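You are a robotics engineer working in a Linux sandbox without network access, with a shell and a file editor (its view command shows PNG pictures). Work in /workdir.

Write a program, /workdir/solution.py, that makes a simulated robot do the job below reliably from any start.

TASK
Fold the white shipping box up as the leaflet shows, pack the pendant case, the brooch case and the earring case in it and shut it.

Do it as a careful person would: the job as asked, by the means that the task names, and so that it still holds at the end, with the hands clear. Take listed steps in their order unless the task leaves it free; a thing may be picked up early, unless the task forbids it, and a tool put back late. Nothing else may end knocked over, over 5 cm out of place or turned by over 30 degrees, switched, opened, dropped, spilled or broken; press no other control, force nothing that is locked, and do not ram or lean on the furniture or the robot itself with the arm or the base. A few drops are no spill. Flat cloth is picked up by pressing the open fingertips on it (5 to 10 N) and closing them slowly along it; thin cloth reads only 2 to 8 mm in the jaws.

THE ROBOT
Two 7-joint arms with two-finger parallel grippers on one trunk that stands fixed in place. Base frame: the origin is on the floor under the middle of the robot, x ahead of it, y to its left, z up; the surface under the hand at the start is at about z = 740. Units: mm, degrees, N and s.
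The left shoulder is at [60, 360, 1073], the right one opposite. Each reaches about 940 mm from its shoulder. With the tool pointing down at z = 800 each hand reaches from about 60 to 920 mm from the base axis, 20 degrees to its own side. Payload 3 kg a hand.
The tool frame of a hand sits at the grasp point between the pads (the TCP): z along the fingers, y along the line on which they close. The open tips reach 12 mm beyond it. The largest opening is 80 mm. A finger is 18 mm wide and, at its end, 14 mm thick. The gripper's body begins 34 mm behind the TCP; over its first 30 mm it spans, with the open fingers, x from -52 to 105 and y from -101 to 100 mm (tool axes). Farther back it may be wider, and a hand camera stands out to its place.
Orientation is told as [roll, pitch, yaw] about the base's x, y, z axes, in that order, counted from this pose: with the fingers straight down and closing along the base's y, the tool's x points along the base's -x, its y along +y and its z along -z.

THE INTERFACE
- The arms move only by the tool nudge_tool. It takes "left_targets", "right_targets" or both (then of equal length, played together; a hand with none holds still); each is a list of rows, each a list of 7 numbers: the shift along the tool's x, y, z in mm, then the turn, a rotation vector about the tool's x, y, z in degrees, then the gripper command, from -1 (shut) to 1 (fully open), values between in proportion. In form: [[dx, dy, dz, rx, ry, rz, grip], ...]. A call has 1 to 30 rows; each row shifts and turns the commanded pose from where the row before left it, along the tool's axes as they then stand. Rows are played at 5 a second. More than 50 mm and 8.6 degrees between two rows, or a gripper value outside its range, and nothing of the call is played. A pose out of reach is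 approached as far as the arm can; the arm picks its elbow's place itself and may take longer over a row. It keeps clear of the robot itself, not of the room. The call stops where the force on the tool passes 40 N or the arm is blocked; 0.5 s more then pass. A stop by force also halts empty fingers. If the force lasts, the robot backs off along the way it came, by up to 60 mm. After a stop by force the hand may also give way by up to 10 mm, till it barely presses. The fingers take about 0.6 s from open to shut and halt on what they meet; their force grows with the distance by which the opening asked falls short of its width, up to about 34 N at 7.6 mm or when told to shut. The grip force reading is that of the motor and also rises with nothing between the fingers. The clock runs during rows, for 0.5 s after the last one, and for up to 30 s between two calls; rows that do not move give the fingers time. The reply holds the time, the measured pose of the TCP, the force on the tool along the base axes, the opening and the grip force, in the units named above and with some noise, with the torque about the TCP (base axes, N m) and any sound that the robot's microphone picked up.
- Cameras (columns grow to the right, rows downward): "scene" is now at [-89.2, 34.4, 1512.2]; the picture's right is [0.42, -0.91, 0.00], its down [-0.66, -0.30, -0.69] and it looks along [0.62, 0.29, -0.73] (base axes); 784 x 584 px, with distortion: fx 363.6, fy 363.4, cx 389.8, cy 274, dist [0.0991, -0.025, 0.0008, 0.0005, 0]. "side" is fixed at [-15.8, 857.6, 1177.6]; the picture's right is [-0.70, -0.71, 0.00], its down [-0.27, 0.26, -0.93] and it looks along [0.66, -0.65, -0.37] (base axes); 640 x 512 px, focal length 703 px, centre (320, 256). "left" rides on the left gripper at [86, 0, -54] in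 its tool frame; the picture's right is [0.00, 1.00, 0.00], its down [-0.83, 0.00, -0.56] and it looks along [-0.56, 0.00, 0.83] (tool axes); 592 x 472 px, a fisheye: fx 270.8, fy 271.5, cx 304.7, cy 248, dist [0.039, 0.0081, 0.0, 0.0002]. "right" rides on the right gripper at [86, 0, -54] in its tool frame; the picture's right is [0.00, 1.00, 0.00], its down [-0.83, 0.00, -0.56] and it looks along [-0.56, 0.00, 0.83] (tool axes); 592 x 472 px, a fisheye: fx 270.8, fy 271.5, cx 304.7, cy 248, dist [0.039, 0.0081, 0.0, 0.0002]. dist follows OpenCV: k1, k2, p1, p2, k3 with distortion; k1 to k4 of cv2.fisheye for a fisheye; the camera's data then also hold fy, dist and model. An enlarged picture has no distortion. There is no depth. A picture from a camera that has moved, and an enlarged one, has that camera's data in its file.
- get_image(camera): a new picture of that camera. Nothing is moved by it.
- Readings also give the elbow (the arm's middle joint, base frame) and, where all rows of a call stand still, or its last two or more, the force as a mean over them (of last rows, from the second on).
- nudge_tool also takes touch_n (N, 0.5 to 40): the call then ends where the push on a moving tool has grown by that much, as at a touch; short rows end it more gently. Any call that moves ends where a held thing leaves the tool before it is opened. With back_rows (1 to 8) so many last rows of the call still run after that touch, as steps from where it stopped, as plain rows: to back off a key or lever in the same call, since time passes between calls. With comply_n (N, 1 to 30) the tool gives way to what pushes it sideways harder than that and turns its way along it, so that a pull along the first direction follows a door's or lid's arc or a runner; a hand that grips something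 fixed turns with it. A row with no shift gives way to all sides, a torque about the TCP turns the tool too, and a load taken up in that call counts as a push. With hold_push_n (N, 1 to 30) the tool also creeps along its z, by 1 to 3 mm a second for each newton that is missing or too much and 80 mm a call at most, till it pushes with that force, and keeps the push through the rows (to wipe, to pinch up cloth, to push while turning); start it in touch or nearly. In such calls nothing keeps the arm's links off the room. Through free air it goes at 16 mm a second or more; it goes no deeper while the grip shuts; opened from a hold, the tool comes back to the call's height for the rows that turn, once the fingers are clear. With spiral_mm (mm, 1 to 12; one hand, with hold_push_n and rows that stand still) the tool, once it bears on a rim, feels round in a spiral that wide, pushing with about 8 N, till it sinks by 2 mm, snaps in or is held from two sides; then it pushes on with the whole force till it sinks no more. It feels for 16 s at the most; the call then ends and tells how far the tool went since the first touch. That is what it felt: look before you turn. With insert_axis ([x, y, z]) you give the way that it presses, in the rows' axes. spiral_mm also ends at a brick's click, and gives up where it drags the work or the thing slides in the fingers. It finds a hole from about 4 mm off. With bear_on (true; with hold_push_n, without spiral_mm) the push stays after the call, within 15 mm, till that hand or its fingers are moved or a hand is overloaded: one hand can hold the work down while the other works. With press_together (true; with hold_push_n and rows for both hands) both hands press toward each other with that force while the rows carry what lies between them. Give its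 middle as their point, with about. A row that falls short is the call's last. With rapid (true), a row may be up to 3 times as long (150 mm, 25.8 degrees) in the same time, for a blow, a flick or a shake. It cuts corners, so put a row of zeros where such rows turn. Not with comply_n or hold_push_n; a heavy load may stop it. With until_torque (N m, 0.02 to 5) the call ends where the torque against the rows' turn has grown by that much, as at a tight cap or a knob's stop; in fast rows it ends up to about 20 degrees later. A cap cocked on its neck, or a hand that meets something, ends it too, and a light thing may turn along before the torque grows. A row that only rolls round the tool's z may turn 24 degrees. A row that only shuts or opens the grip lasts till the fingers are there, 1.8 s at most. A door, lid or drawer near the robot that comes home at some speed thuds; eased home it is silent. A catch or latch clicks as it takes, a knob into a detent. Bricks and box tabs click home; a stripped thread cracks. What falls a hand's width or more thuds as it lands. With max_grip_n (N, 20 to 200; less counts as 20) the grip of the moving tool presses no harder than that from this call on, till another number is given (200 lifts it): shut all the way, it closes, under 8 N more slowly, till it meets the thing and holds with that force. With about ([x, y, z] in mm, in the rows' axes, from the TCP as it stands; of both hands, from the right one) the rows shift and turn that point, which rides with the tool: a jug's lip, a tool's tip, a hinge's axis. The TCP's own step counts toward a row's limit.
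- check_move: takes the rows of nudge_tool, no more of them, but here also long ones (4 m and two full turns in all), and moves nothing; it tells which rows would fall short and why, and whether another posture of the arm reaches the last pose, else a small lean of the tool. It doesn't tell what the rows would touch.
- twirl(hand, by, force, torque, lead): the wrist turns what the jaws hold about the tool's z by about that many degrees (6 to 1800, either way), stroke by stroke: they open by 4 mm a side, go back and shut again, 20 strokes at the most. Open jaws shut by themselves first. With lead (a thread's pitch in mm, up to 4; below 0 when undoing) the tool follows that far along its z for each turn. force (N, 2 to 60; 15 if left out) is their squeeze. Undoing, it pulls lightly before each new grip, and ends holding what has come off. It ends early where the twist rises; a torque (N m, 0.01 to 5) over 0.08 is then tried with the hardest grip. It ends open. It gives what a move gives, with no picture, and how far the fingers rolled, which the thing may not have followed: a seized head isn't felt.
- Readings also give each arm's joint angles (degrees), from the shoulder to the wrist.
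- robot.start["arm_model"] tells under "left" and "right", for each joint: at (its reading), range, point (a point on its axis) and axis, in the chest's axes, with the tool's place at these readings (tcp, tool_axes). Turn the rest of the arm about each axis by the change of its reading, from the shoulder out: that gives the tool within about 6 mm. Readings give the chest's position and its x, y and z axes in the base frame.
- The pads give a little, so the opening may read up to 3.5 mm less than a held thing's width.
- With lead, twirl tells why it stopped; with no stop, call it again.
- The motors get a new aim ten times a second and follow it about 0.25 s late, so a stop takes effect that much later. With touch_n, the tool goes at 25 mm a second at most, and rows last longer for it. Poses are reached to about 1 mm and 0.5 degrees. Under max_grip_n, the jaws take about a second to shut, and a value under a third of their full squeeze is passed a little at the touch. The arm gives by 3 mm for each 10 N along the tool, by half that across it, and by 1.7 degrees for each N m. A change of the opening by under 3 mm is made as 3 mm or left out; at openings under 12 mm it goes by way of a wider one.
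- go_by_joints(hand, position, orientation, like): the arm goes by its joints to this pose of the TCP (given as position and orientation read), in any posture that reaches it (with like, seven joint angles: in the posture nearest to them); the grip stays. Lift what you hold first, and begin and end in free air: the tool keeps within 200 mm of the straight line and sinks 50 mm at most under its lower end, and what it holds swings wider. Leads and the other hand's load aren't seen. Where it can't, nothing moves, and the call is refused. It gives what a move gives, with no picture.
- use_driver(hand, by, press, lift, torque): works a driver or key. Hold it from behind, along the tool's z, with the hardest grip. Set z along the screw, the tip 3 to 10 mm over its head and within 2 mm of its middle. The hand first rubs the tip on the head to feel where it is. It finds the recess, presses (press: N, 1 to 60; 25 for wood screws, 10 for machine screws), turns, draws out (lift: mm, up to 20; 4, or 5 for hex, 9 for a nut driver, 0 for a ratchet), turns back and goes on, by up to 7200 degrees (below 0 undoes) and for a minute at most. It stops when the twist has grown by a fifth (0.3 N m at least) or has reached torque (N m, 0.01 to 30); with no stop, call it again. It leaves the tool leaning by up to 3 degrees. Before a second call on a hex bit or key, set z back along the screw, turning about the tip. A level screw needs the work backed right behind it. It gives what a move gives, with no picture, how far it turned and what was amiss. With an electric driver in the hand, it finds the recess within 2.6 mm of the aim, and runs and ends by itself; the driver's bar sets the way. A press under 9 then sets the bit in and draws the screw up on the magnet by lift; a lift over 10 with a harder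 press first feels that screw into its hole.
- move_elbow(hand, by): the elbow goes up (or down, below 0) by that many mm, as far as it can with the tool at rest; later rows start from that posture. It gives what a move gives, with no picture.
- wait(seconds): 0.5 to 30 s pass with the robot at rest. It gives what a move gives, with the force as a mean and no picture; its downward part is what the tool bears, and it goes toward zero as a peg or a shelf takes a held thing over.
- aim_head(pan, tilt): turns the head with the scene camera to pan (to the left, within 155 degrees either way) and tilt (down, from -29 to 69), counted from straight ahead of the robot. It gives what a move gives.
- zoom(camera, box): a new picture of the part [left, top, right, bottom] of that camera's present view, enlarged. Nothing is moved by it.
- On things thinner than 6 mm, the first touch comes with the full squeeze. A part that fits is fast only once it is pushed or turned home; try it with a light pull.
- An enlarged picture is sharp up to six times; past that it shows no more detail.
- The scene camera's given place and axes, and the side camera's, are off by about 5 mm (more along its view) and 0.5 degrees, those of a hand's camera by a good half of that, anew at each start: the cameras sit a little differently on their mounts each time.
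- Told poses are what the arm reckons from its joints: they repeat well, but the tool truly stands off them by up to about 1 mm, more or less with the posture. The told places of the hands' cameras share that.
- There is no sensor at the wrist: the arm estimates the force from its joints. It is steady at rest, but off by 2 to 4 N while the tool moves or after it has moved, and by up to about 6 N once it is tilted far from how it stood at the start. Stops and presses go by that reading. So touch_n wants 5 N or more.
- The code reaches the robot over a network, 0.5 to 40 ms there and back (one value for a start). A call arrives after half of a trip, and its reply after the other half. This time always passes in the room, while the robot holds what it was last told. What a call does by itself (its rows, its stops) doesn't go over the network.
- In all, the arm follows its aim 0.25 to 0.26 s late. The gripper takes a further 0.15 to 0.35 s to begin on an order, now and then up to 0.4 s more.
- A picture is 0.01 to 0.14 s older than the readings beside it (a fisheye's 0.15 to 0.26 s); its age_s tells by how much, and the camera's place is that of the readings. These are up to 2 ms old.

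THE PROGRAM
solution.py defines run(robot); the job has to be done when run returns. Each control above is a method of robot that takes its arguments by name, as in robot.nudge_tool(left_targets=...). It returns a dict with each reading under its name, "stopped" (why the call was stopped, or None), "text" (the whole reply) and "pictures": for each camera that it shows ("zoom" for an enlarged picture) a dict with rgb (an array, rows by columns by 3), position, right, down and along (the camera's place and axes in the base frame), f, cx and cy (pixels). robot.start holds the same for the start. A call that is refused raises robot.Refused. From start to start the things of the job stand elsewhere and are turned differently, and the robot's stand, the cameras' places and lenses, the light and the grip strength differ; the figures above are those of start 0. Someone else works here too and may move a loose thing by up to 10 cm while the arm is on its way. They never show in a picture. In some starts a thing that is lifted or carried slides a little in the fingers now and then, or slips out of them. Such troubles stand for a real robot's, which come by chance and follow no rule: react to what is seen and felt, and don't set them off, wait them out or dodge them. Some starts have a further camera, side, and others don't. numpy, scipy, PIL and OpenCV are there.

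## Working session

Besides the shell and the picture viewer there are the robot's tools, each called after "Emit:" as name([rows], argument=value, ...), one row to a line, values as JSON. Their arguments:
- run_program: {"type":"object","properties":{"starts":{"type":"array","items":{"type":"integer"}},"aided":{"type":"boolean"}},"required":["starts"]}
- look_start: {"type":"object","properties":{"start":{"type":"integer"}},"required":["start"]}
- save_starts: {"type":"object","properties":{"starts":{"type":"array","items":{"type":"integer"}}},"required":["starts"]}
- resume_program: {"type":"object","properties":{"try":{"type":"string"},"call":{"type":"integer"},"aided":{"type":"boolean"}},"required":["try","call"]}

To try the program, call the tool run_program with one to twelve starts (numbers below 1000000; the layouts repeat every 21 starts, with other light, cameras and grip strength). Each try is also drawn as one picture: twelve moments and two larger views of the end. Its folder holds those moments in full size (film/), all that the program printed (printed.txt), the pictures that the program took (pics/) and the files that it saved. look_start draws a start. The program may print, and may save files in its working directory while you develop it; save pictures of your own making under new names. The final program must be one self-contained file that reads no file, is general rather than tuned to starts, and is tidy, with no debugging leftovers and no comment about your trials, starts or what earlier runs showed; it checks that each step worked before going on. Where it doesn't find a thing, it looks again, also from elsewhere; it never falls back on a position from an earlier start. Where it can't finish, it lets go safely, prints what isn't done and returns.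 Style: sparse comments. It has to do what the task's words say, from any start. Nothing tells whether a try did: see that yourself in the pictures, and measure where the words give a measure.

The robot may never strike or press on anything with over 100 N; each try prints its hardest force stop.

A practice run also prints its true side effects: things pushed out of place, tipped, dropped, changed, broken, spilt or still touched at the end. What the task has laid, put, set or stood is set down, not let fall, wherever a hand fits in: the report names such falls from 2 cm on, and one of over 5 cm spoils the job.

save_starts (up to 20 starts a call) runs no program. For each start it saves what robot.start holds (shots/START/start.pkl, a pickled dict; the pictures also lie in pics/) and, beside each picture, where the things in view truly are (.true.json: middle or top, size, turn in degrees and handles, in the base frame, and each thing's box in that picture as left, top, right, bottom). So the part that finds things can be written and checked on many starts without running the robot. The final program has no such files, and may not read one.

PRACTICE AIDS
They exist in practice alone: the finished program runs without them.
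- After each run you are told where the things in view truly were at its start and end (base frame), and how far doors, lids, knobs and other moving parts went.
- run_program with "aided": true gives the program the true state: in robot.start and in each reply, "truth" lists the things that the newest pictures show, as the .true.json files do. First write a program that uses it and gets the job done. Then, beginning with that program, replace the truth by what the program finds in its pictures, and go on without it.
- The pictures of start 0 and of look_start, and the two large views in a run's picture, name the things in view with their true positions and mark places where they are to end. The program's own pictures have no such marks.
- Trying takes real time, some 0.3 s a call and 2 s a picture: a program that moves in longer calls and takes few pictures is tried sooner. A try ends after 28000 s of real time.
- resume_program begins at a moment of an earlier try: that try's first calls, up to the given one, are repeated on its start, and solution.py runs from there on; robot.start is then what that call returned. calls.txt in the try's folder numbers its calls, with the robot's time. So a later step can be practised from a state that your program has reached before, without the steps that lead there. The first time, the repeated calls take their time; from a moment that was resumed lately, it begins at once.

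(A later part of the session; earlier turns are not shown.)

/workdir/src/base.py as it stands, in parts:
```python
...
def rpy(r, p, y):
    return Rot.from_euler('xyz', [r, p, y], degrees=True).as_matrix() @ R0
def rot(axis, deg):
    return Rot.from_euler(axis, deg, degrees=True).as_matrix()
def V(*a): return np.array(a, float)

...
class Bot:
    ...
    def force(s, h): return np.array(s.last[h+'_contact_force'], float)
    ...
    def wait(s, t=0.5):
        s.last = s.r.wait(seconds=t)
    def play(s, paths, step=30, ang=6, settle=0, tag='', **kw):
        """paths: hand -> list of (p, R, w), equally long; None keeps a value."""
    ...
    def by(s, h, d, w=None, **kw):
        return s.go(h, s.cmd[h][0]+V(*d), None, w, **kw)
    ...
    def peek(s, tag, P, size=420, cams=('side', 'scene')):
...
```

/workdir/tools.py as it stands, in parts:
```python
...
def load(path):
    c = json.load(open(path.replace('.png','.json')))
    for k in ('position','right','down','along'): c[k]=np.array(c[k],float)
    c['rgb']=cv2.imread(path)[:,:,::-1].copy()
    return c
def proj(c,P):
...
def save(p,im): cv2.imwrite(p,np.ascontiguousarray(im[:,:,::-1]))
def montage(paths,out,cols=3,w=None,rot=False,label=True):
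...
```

```bash
cd /workdir
python3 -c "
from tools import *
from scipy.spatial.transform import Rotation as Rot
R0=np.diag([-1.,1,-1])
outs=[]
for f,p,o,ax,rng,s in (('007',[419.8,149,950.4],[-.1,14,-58.2],1,(-130,130,-170,20),3),('014',[420.5,150.9,950.2],[14.1,-.3,31.3],0,(-130,130,-170,20),3),('009',[419.8,149,950.4],[-.1,14,-58.2],1,(-55,55,-45,20),7),('016',[420.5,150.9,950.2],[14.1,-.3,31.3],0,(-55,55,-45,20),7)):
    c=load(f'runs/005_start0/pics/{f}_zoom.png'); R=Rot.from_euler('xyz',o,degrees=True).as_matrix()@R0
    A,Z=np.meshgrid(np.arange(rng[0],rng[1],1/s),np.arange(rng[2],rng[3],1/s))
    uv=proj(c,np.array(p)+A[...,None]*R[:,ax]+Z[...,None]*R[:,2]).astype(np.float32)
    im=cv2.remap(c['rgb'],uv[...,0],uv[...,1],cv2.INTER_CUBIC)
    for a in range(rng[0]//10*10+10,rng[1],10):
        for z in range(rng[2]//10*10+10,rng[3],10): cv2.circle(im,(int((a-rng[0])*s),int((z-rng[2])*s)),1,(0,0,255),-1)
        if a%20==0: cv2.putText(im,str(a),(int((a-rng[0])*s)-10,12),0,.4,(0,0,255))
    for z in range(rng[2]//10*10+10,rng[3],10): cv2.putText(im,str(z),(0,int((z-rng[2])*s)+4),0,.4,(0,0,255))
    outs.append(im[:,:770])
save('v/a.png',np.vstack([np.hstack(outs[:2]),np.hstack(outs[2:])]))
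"
```

```text
(no output)
```

View /workdir/v/a.png

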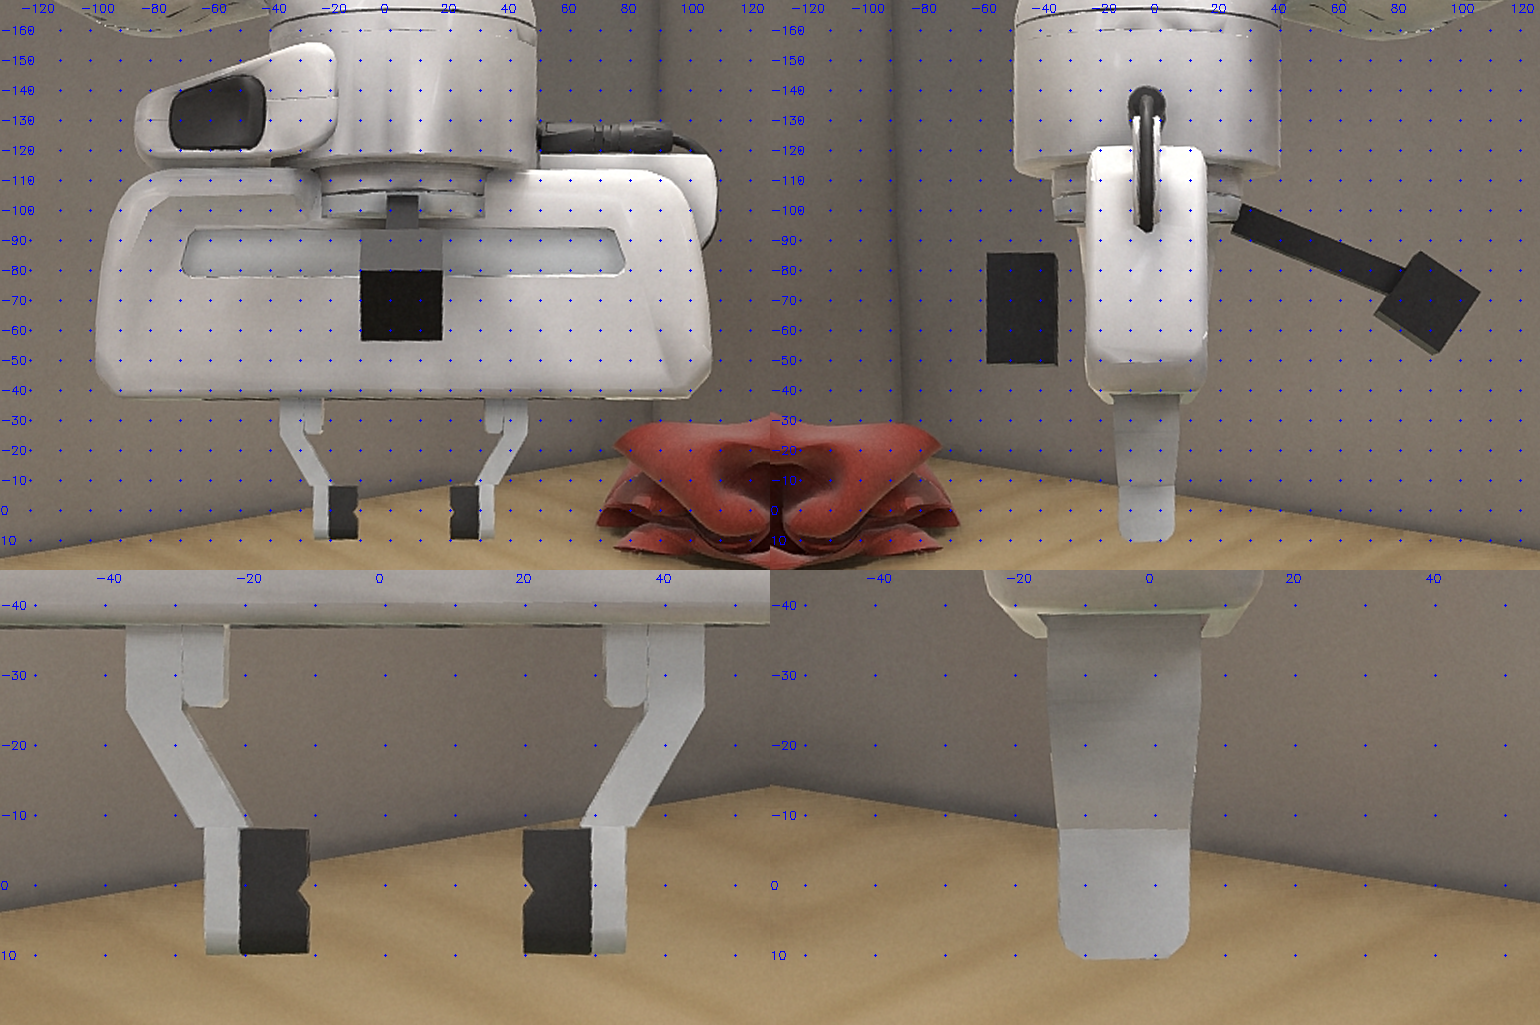

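```bash
cd /workdir; ls; cat src/base.py; cat tools.py; cat exp.py; ls runs
```

```text
exp.py
pics
runs
shots
solution.py
src
start0
tools.py
v
import numpy as np, cv2, pickle, time
from scipy.spatial.transform import Rotation as Rot
np.set_printoptions(precision=1, suppress=True, linewidth=160)
HANDS = ('left', 'right')
R0 = np.diag([-1.0, 1.0, -1.0])
def rpy(r, p, y):
    return Rot.from_euler('xyz', [r, p, y], degrees=True).as_matrix() @ R0
def rot(axis, deg):
    return Rot.from_euler(axis, deg, degrees=True).as_matrix()
def V(*a): return np.array(a, float)

def project(c, P):
    d = np.asarray(P, float) - c['position']
    x, y, z = d @ c['right'], d @ c['down'], d @ c['along']
    k = c.get('dist')
    if c.get('model') == 'fisheye':
        r = np.hypot(x, y) + 1e-9
        t = np.arctan2(r, z)
        td = t * (1 + k[0]*t**2 + k[1]*t**4 + k[2]*t**6 + k[3]*t**8)
        a, b = x/r*td, y/r*td
    else:
        a, b = x/z, y/z
        if k is not None:
            r2 = a*a + b*b
            s = 1 + k[0]*r2 + k[1]*r2**2 + k[4]*r2**3
            a, b = a*s + 2*k[2]*a*b + k[3]*(r2+2*a*a), b*s + k[2]*(r2+2*b*b) + 2*k[3]*a*b
    return np.stack([a*c['f'] + c['cx'], b*c.get('fy', c['f']) + c['cy']], -1)

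class Bot:
    def __init__(s, robot):
        s.r = robot; s.last = robot.start
        s.cmd = {}
        for h in HANDS:
            s.cmd[h] = [*s.pose(h), float(np.clip(robot.start[h+'_grip_width'], 0, 80))]
        s.verbose = True
    def pose(s, h):
        return np.array(s.last[h+'_position'], float), rpy(*s.last[h+'_orientation'])
    def force(s, h): return np.array(s.last[h+'_contact_force'], float)
    def sync(s, h):
        s.cmd[h][0], s.cmd[h][1] = s.pose(h)
    def wait(s, t=0.5):
        s.last = s.r.wait(seconds=t)
    def play(s, paths, step=30, ang=6, settle=0, tag='', **kw):
        """paths: hand -> list of (p, R, w), equally long; None keeps a value."""
        rows = {h: [] for h in paths}; poses = {h: [] for h in paths}
        cur = {h: list(s.cmd[h]) for h in paths}
        for k in range(len(next(iter(paths.values())))):
            tgt = {h: [cur[h][i] if v is None else v for i, v in enumerate(paths[h][k])] for h in paths}
            rv = {h: Rot.from_matrix(cur[h][1].T @ tgt[h][1]).as_rotvec(degrees=True) for h in paths}
            n = int(max(1, *[np.ceil(max(np.linalg.norm(tgt[h][0]-cur[h][0])/step, np.linalg.norm(rv[h])/ang) - 1e-6) for h in paths]))
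            for h in paths:
                p, R, w = p0, Ra, w0 = cur[h]
                for i in range(1, n+1):
                    aim = Ra @ Rot.from_rotvec(rv[h]*i/n, degrees=True).as_matrix()
                    dp = np.round(R.T @ (p0 + (tgt[h][0]-p0)*i/n - p), 1)
                    dr = np.round(Rot.from_matrix(R.T @ aim).as_rotvec(degrees=True), 1)
                    p, R, w = p + R @ dp, R @ Rot.from_rotvec(dr, degrees=True).as_matrix(), w0 + (tgt[h][2]-w0)*i/n
                    rows[h].append([float(x) for x in (*dp, *dr, np.clip(w/40-1, -1, 1))])
                    poses[h].append([p, R, w])
                cur[h] = [p, R, w]
        for h in paths:
            rows[h] += [[0.0]*6 + [rows[h][-1][6]]]*settle; poses[h] += [poses[h][-1]]*settle
        N = len(rows[h])
        for i in range(0, N, 30):
            s.last = s.r.nudge_tool(**{h+'_targets': rows[h][i:i+30] for h in paths}, **kw)
            for h in paths: s.cmd[h] = list(poses[h][min(i+30, N)-1])
            if s.last['stopped']:
                for h in paths: s.sync(h)
                break
        if s.verbose:
            for h in paths: s.show(h, tag)
        return not s.last['stopped']
    def show(s, h, tag=''):
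        l = s.last
        extra = [x for x in l['text'].split('\n') if any(k in x.lower() for k in ('sound', 'click', 'thud', 'short', 'heard'))]
        Rr = Rot.from_matrix(s.cmd[h][1].T @ s.pose(h)[1]).magnitude()*57.3
        print(f"{l['t']:.1f} {tag} {h[0]} p{V(*l[h+'_position'])} e{s.pose(h)[0]-s.cmd[h][0]} {Rr:.1f} F{s.force(h)} w{l[h+'_grip_width']}", (l['stopped'] or '')[:70], *extra)
    def go(s, h, p=None, R=None, w=None, **kw):
        return s.play({h: [(None if p is None else V(*p), R, w)]}, **kw)
    def by(s, h, d, w=None, **kw):
        return s.go(h, s.cmd[h][0]+V(*d), None, w, **kw)
    def look(s, cam, P=None, size=None):
        if P is None:
            r = s.r.get_image(camera=cam); s.cams = getattr(s, 'cams', {}); s.cams[cam] = r['pictures'][cam]
        else:
            c = getattr(s, 'cams', {}).get(cam)
            if c is None or cam in HANDS: c = s.look(cam)
            u, v = project(c, P); k = size/2*c['f']/np.linalg.norm(V(*P)-c['position'])
            H, W = c['rgb'].shape[:2]
            r = s.r.zoom(camera=cam, box=[int(max(0, u-k)), int(max(0, v-k*.75)), int(min(W-1, u+k)), int(min(H-1, v+k*.75))])
        s.truth = r.get('truth', [])
        return r['pictures'][cam if P is None else 'zoom']
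    def peek(s, tag, P, size=420, cams=('side', 'scene')):
        th = {}
        for cam in cams:
            s.look(cam, P, size)
            th.update({t['name'].replace('white shipping box', '').strip(): t for t in s.truth})
        box = th.get('')
        print('   PEEK', tag, box and (box['centre'], box['yaw'], box['tilt']), {''.join(w[:2] for w in k.split()): t['now'] for k, t in th.items() if 'now' in t})
        return th
import cv2, json, numpy as np, glob
def load(path):
    c = json.load(open(path.replace('.png','.json')))
    for k in ('position','right','down','along'): c[k]=np.array(c[k],float)
    c['rgb']=cv2.imread(path)[:,:,::-1].copy()
    return c
def proj(c,P):
    P=np.asarray(P,float); d=P-c['position']
    x,y,z=d@c['right'],d@c['down'],d@c['along']
    k=c.get('dist'); fy=c.get('fy',c['f'])
    if c.get('model')=='fisheye':
        r=np.hypot(x,y)+1e-9; t=np.arctan2(r,z); td=t*(1+k[0]*t**2+k[1]*t**4+k[2]*t**6+k[3]*t**8)
        a,b=x/r*td,y/r*td
    else:
        a,b=x/z,y/z
        if k is not None:
            r2=a*a+b*b; s=1+k[0]*r2+k[1]*r2**2+k[4]*r2**3
            a,b=a*s+2*k[2]*a*b+k[3]*(r2+2*a*a), b*s+k[2]*(r2+2*b*b)+2*k[3]*a*b
    return np.stack([a*c['f']+c['cx'],b*fy+c['cy']],-1)
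def ortho(c,x0,x1,y0,y1,z,s):
    X,Y=np.meshgrid(np.arange(x1,x0,-1/s),np.arange(y1,y0,-1/s),indexing='ij')
    uv=proj(c,np.stack([X,Y,np.full_like(X,z)],-1)).astype(np.float32)
    return cv2.remap(c['rgb'],uv[...,0],uv[...,1],cv2.INTER_CUBIC)
def grid(im,x0,x1,y0,y1,s,step=20):
    im=im.copy()
    for x in range(int(np.ceil(x0/step))*step,x1,step):
        v=int((x1-x)*s); cv2.line(im,(0,v),(12,v),(255,0,0),1); cv2.putText(im,str(x),(12,v+4),0,.4,(255,0,0),1)
        for y in range(int(np.ceil(y0/step))*step,y1,step): cv2.circle(im,(int((y1-y)*s),v),1,(255,0,0),-1)
    for y in range(int(np.ceil(y0/step))*step,y1,step):
        u=int((y1-y)*s); cv2.putText(im,str(y),(u-10,12),0,.4,(255,0,0),1)
    return im
def save(p,im): cv2.imwrite(p,np.ascontiguousarray(im[:,:,::-1]))
def montage(paths,out,cols=3,w=None,rot=False,label=True):
    ims=[]
    for p in paths:
        im=cv2.imread(p)
        if rot: im=im[::-1,::-1].copy()
        if w: im=cv2.resize(im,(w,int(im.shape[0]*w/im.shape[1])),interpolation=cv2.INTER_AREA)
        if label: cv2.putText(im,p.split('/')[-1][:-4],(4,16),0,.5,(0,0,255),1)
        ims.append(im)
    H=max(i.shape[0] for i in ims); W=max(i.shape[1] for i in ims)
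    rows=(len(ims)+cols-1)//cols; M=np.zeros((rows*H,cols*W,3),np.uint8)
    for k,im in enumerate(ims): M[k//cols*H:k//cols*H+im.shape[0],k%cols*W:k%cols*W+im.shape[1]]=im
    cv2.imwrite(out,M)
def run(robot):
    b = Bot(robot); b.verbose=False
    C = V(549, 52, 740.6)
    P = lambda x,y,z: C+V(x,y,z)
    look = P(-100,-10,20)
    def ang(tag):
        b.look('side', look, 300)
        th = {t['name'].replace('white shipping box', '').strip(): t for t in b.truth}
        print(tag, 'side', th.get('right side',{}).get('now'), th.get('right side',{}).get('pivot'), 'Fr', b.force('right'), 'p', b.pose('right')[0]-C, 'e', b.pose('right')[0]-b.cmd['right'][0], b.last['text'].count('reach'))
        return th.get('right side',{}).get('now', 0)
    s, c = lambda d: np.sin(np.radians(d)), lambda d: np.cos(np.radians(d))
    y = -45
    b.by('left', (0,0,20)); b.by('left', (35,20,0)); b.by('left', (0,0,-16.5), step=4)
    b.go('right', P(-172,y,13.5), step=6)
    # the fingertip's lower front corner, at radius r on the outer face
    def tip(t, r): return P(-97-14-r*c(t)-1.5*s(t), y, 0.9+12+r*s(t)-1.5*c(t))
    a = 14.5; z0 = 48*s(a)
    b.play({'right': [(P(-111-(48-2)*c(t)-1.5*s(t), y, 13.5+48*s(t)-z0), None, None) for t in np.arange(a, 94, 3)]}, step=3, settle=2); ang('93')
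    def arc(t0, t1, r=37):
        b.play({'right': [(tip(t, r), None, None) for t in np.linspace(t0, t1, int(abs(t1-t0)/5)+2)]}, step=5, settle=2)
    t0 = time.time()
    arc(96, 139, 36); ang(139)
    arc(139, 55, 34); ang('  free')
    for T in (5, 10, 15, 30, 60, 120):
        arc(55, 139, 34)
        for i in range(int(np.ceil(T/30))): b.wait(min(T,30))
        ang(f'held {T}')
        arc(139, 55, 34); ang('  free')
    print(time.time()-t0)
    arc(55, 150, 34); ang(150)
    arc(150, 160, 34); ang(160)
    arc(160, 55, 34); ang('  free')
    b.wait(30); b.wait(30); ang('later')
003_start0
004_start0
005_start0
006_start0
007_start0
008_start0
009_start0
010_start0
011_start0
012_start0
013_start0
014_start0
015_start0
016_start0
```

View /workdir/start0/pics/000_scene.png

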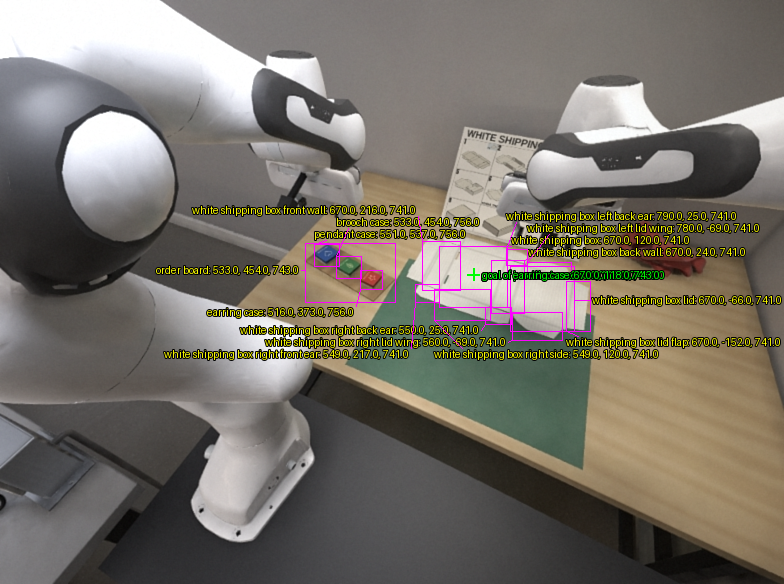

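```bash
cd /workdir; ls v pics runs/003_start0/pics runs/004_start0/pics runs/006_start0/pics; cat runs/006_start0/calls.txt | cut -c1-150; cat shots/0/pics/000_side.true.json | head -c 5000
```

```text
pics:

runs/003_start0/pics:
000_left.json
000_left.png
000_right.json
000_right.png
000_scene.json
000_scene.png
000_side.json
000_side.png
003_scene.json
003_scene.png
004_zoom.json
004_zoom.png
005_zoom.json
005_zoom.png
007_right.json
007_right.png
008_zoom.json
008_zoom.png
009_zoom.json
009_zoom.png
010_zoom.json
010_zoom.png
011_zoom.json
011_zoom.png
012_zoom.json
012_zoom.png
015_right.json
015_right.png
016_zoom.json
016_zoom.png
017_zoom.json
017_zoom.png
018_zoom.json
018_zoom.png

runs/004_start0/pics:
000_left.json
000_left.png
000_right.json
000_right.png
000_scene.json
000_scene.png
000_side.json
000_side.png
002_right.json
002_right.png
003_zoom.json
003_zoom.png
004_zoom.json
004_zoom.png
005_zoom.json
005_zoom.png
006_zoom.json
006_zoom.png
007_zoom.json
007_zoom.png
008_zoom.json
008_zoom.png
009_zoom.json
009_zoom.png
010_zoom.json
010_zoom.png
012_right.json
012_right.png
013_zoom.json
013_zoom.png
015_right.json
015_right.png
016_zoom.json
016_zoom.png
019_right.json
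019_right.png
020_zoom.json
020_zoom.png
022_right.json
022_right.png
023_zoom.json
023_zoom.png
025_right.json
025_right.png
026_zoom.json
026_zoom.png
028_right.json
028_right.png
029_zoom.json
029_zoom.png
032_right.json
032_right.png
033_zoom.json
033_zoom.png
035_right.json
035_right.png
036_zoom.json
036_zoom.png
038_right.json
038_right.png
042_scene.json
042_scene.png

runs/006_start0/pics:
000_left.json
000_left.png
000_right.json
000_right.png
000_scene.json
000_scene.png
000_side.json
000_side.png
007_side.json
007_side.png
008_zoom.json
008_zoom.png
011_zoom.json
011_zoom.png
013_zoom.json
013_zoom.png
016_zoom.json
016_zoom.png
019_zoom.json
019_zoom.png
020_scene.json
020_scene.png
021_zoom.json
021_zoom.png

v:
a.png
m1.png
m2.png
1 1.4 s aim_head
2 3.7 s nudge_tool
3 4.8 s nudge_tool
4 6.9 s nudge_tool
5 9.4 s nudge_tool
6 9.4 s get_image
7 9.5 s zoom
8 12.0 s nudge_tool
9 12.0 s zoom
10 14.6 s nudge_tool
11 14.6 s zoom
12 17.1 s nudge_tool
13 17.1 s zoom
14 18.0 s nudge_tool
15 20.1 s nudge_tool
16 20.1 s zoom
17 20.1 s get_image
18 20.2 s zoom
{"time_s": 0.0, "things": [{"name": "white shipping box", "centre": [670.0, 120.0, 741.0], "size": [193.0, 143.0, 3.0], "yaw": -180.0, "tilt": 0, "foot_top_z": [740.0, 743.0], "box": [268, 244, 422, 306]}, {"name": "pendant case", "centre": [551.0, 537.0, 756.0], "size": [54.0, 54.0, 20.0], "yaw": 163.0, "tilt": 0, "foot_top_z": [746.0, 766.0], "box": [119, 376, 185, 430]}, {"name": "white shipping box inside", "top": [670.0, 118.0, 743.0], "size": [166.0, 106.0], "yaw": -180.0}, {"name": "brooch case", "centre": [533.0, 454.0, 756.0], "size": [50.0, 50.0, 20.0], "yaw": 168.0, "tilt": 0, "foot_top_z": [746.0, 766.0], "box": [196, 355, 257, 403]}, {"name": "earring case", "centre": [516.0, 373.0, 756.0], "size": [44.0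, 44.0, 20.0], "yaw": 173.0, "tilt": 0, "foot_top_z": [746.0, 766.0], "box": [265, 338, 317, 379]}, {"name": "white shipping box right back ear", "centre": [550.0, 25.0, 741.0], "handles": [[554.0, 4.0, 741.0]], "moves": "turns", "axis": [-1.0, 0.0, 0.0], "pivot": [549.0, 52.0, 741.0], "now": 0.0, "shut_open": [90.0, 0.0], "box": [423, 268, 462, 286]}, {"name": "white shipping box right lid wing", "centre": [560.0, -69.0, 741.0], "handles": [[546.0, -80.0, 741.0]], "moves": "turns", "axis": [0.0, 1.0, 0.0], "pivot": [578.0, -66.0, 741.0], "now": 0.0, "shut_open": [90.0, 0.0], "box": [441, 247, 499, 269]}, {"name": "order board", "centre": [533.0, 454.0, 743.0], "size": [100.0, 260.0, 6.0], "yaw": 168.0, "tilt": 0, "foot_top_z": [740.0, 746.0], "box": [96, 338, 348, 454]}, {"name": "white shipping box right side", "centre": [549.0, 120.0, 741.0], "moves": "turns", "axis": [0.0, 1.0, 0.0], "pivot": [573.0, 120.0, 741.0], "now": 0.0, "shut_open": [90.0, 0.0], "box": [360, 277, 447, 317]}, {"name": "white shipping box back wall", "centre": [670.0, 24.0, 741.0], "moves": "turns", "axis": [-1.0, 0.0, 0.0], "pivot": [670.0, 48.0, 741.0], "now": -0.0, "shut_open": [90.0, 0.0], "box": [332, 237, 441, 277]}, {"name": "white shipping box lid", "centre": [670.0, -66.0, 741.0], "moves": "turns", "axis": [-1.0, 0.0, 0.0], "pivot": [670.0, 0.0, 741.0], "now": 0.0, "shut_open": [90.0, 0.0], "box": [352, 220, 486, 267]}, {"name": "white shipping box lid flap", "centre": [670.0, -152.0, 741.0], "handles": [[670.0, -165.0, 741.0]], "moves": "turns", "axis": [-1.0, 0.0, 0.0], "pivot": [670.0, -133.0, 741.0], "now": 0.0, "shut_open": [90.0, 0.0], "box": [404, 217, 490, 245]}, {"name": "white shipping box right front ear", "centre": [549.0, 217.0, 741.0], "handles": [[554.0, 240.0, 741.0]], "moves":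 "turns", "axis": [1.0, 0.0, 0.0], "pivot": [549.0, 188.0, 741.0], "now": -0.0, "shut_open": [90.0, 0.0], "box": [332, 305, 385, 329]}, {"name": "white shipping box left lid wing", "centre": [780.0, -69.0, 741.0], "handles": [[794.0, -80.0, 741.0]], "moves": "turns", "axis": [0.0, -1.0, 0.0], "pivot": [762.0, -66.0, 741.0], "now": 0.0, "shut_open": [90.0, 0.0], "box": [351, 218, 397, 237]}, {"name": "white shipping box left back ear", "centre": [790.0, 25.0, 741.0], "handles": [[781.0, 4.0, 741.0]], "moves": "turns", "axis": [-1.0, 0.0, 0.0], "pivot": [791.0, 52.0, 741.0], "now": 0.0, "shut_open": [90.0, 0.0], "box": [311, 231, 351, 244]}, {"name": "white shipping box front wall", "centre": [670.0, 216.0, 741.0], "moves": "turns", "axis": [1.0, 0.0, 0.0], "pivot": [670.0, 192.0, 741.0], "now": -0.0, "shut_open": [90.0, 0.0], "box": [243, 267, 359, 318]}]}
```

```bash
cd /workdir; python3 -c "
from tools import *
montage(['runs/003_start0/pics/004_zoom.png','runs/003_start0/pics/005_zoom.png'],'v/a.png',cols=2,w=800)
"
```

```text
(no output)
```

View /workdir/v/a.png

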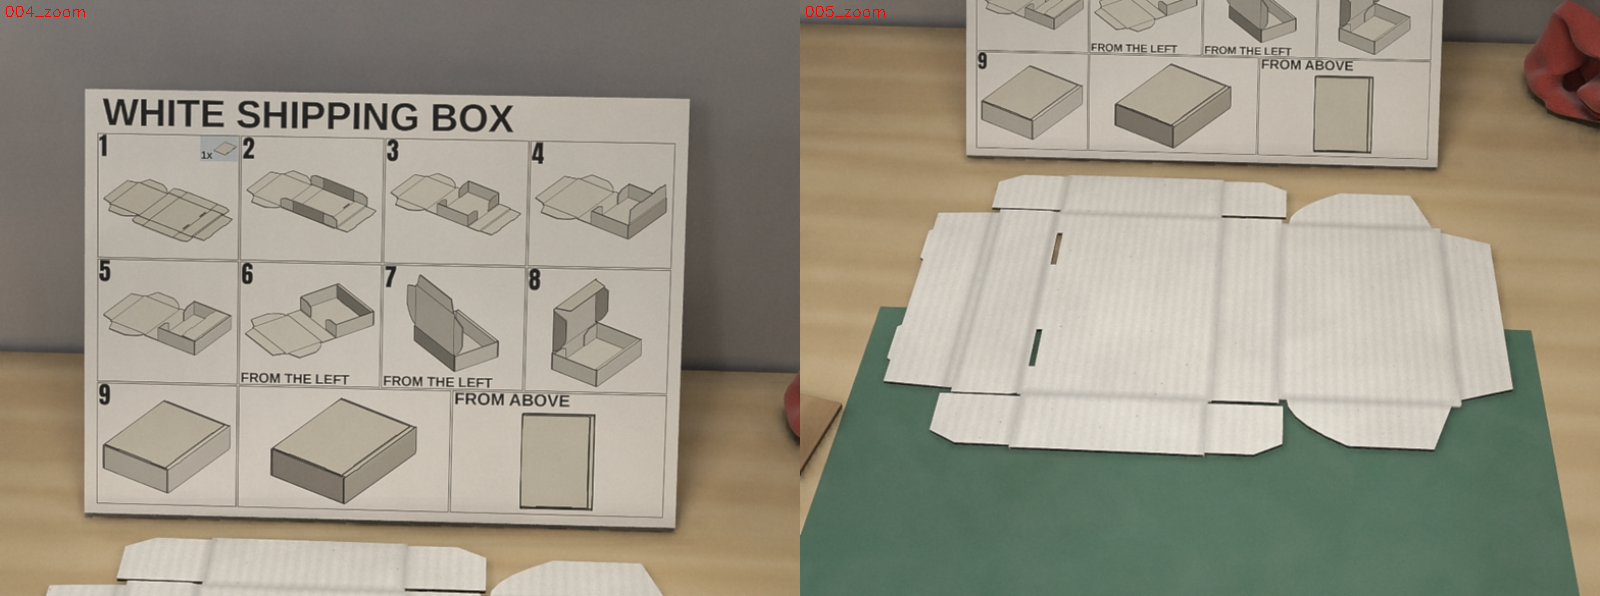

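```bash
cd /workdir; cat > src/fold.py <<'EOF'

sin = lambda d: np.sin(np.radians(d))
cos = lambda d: np.cos(np.radians(d))
UP = V(0, 0, 1)
TIP = 12.0
def turn(axis, deg): return Rot.from_rotvec(np.asarray(axis, float)*deg, degrees=True).as_matrix()
PARK = {'left': V(430, 330, 980), 'right': V(430, -330, 980)}

class Job:
    def __init__(s, robot):
        s.b = Bot(robot); s.r = robot
        s.C = V(545, 51, 740.6); s.A = np.eye(3)
    def P(s, *p): return s.C + s.A @ V(*p)
    def loc(s, p): return s.A.T @ (p - s.C)
    def locate(s, tag='', cams=('side',), at=(0, -30, 20), size=520):
        th = s.b.peek(tag, s.P(*at), size, cams)
        if '' in th:
            box = th['']; c = V(*box['centre'][:2]); yaw = box['yaw'] + 180
            yaw = (yaw + 180) % 360 - 180
            s.C = V(*c, 740.6); s.A = rot('z', yaw)
        s.th = th
        return {k: t['now'] for k, t in th.items() if 'now' in t}
    def path(s, h, pts, **kw):
        """Poses in the box's frame."""
        return s.b.play({h: [(None if p is None else s.P(*p), None if R is None else s.A @ R, w) for p, R, w in pts]}, **kw)
    def to(s, h, p=None, R=None, w=None, **kw): return s.path(h, [(p, R, w)], **kw)
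    def at(s, h): return s.loc(s.b.cmd[h][0])
    def rise(s, h, z=130):
        p = s.at(h)
        if p[2] < z: s.to(h, (p[0], p[1], z))
    def yaw_of(s, h):
        x = s.b.cmd[h][1][:, 0] ; y = s.b.cmd[h][1][:, 1]
        a = np.degrees(np.arctan2(y[0]*-1 - x[1], y[1] - x[0]))
        mid = 65 if h == 'right' else -65
        return (a - mid + 180) % 360 - 180 + mid
    def over(s, h, p, yaw, lean=np.eye(3), w=None, z=130):
        """Up, across and round to above p, keeping the wrist within its range."""
        s.rise(h, z)
        a = s.at(h); y0 = s.yaw_of(h) - np.degrees(np.arctan2(s.A[1, 0], s.A[0, 0]))
        e = V(p[0], p[1], z)
        pts = [((a+e)/2, rpy(0, 0, (y0+yaw)/2), None)] if abs(y0-yaw) > 100 else []
        return s.path(h, pts + [(e, lean @ rpy(0, 0, yaw), w)], step=45, ang=8)
    def park(s, h, yaw=0):
        s.rise(h); s.over(h, s.loc(PARK[h]), yaw, z=240)
    def hold(s, h, u, v, yaw, lean=np.eye(3), w=80, push=20):
        s.over(h, (u, v), yaw, lean, w)
        R = lean @ rpy(0, 0, yaw)
        low = max(-(R @ V(x, y, TIP))[2] for x in (-8, 8) for y in (-w/2-15, w/2+15))
        s.to(h, (u, v, 3+low+8), settle=1)
        s.to(h, (u, v, 3+low-push/2.7), step=4, settle=1, tag='hold')
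    def lift(s, h, hinge, out, L, yaw, top=88):
        """Raises a flat flap by the friction of a finger's back on its edge."""
        hinge, out = V(*hinge), V(*out)
        def tcp(r, z): return hinge + out*(r+15) + UP*(z+TIP)
        s.over(h, tcp(L+8, 0), yaw, w=0)
        s.to(h, tcp(L+8, 8)); s.to(h, tcp(L+8, 0.2), step=4, settle=1, tag='down')
        f0 = s.b.force(h); pre = 3
        while pre < 12:
            s.to(h, tcp(L-pre, 0.2), step=4, settle=2, tag='pre')
            f = (s.b.force(h)-f0) @ (s.A @ out)
            if f > 10: break
            pre += max(1, (11.5-f)/2.5)
        pts = [(tcp(L*cos(t) + 1.5*sin(t) - pre*np.clip((70-t)/50, 0, 1), L*sin(min(t, 55))), None, None) for t in np.arange(4, top+1, 4)]
        s.path(h, pts, step=5, settle=2, tag='lift')
    def unlift(s, h, out, L):
        s.path(h, [(s.at(h) + V(*out)*L*0.9 + UP*5, None, None)], step=15)
    def raise_sides(s):
        for k in (-1, 1):
            s.locate('before')
            s.hold('left', -k*12, 25, 90, rot('x', -42))
            s.lift('right', (k*97, -25, 0), (k, 0, 0), 48, 90)
            s.locate('up')
            s.b.wait(3)
            s.unlift('right', (k, 0, 0), 48)
            s.rise('right'); s.rise('left', 60)
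            s.locate('free')
            if k < 0: s.over('right', (0, -150), 90)
EOF
cat > exp.py <<'EOF'
def run(robot):
    j = Job(robot); b = j.b
    j.locate('start')
    j.park('right', 90)
    j.hold('left', 0, 30, 90, rot('x', -42), push=15)
    b.by('left', (-60, -70, 0), step=10)
    j.rise('left', 60)
    j.raise_sides()
EOF
cat > mk.sh <<'EOF'
cat src/base.py src/fold.py exp.py > solution.py; python3 -m py_compile solution.py
EOF
sh mk.sh
```

```text
(no output)
```

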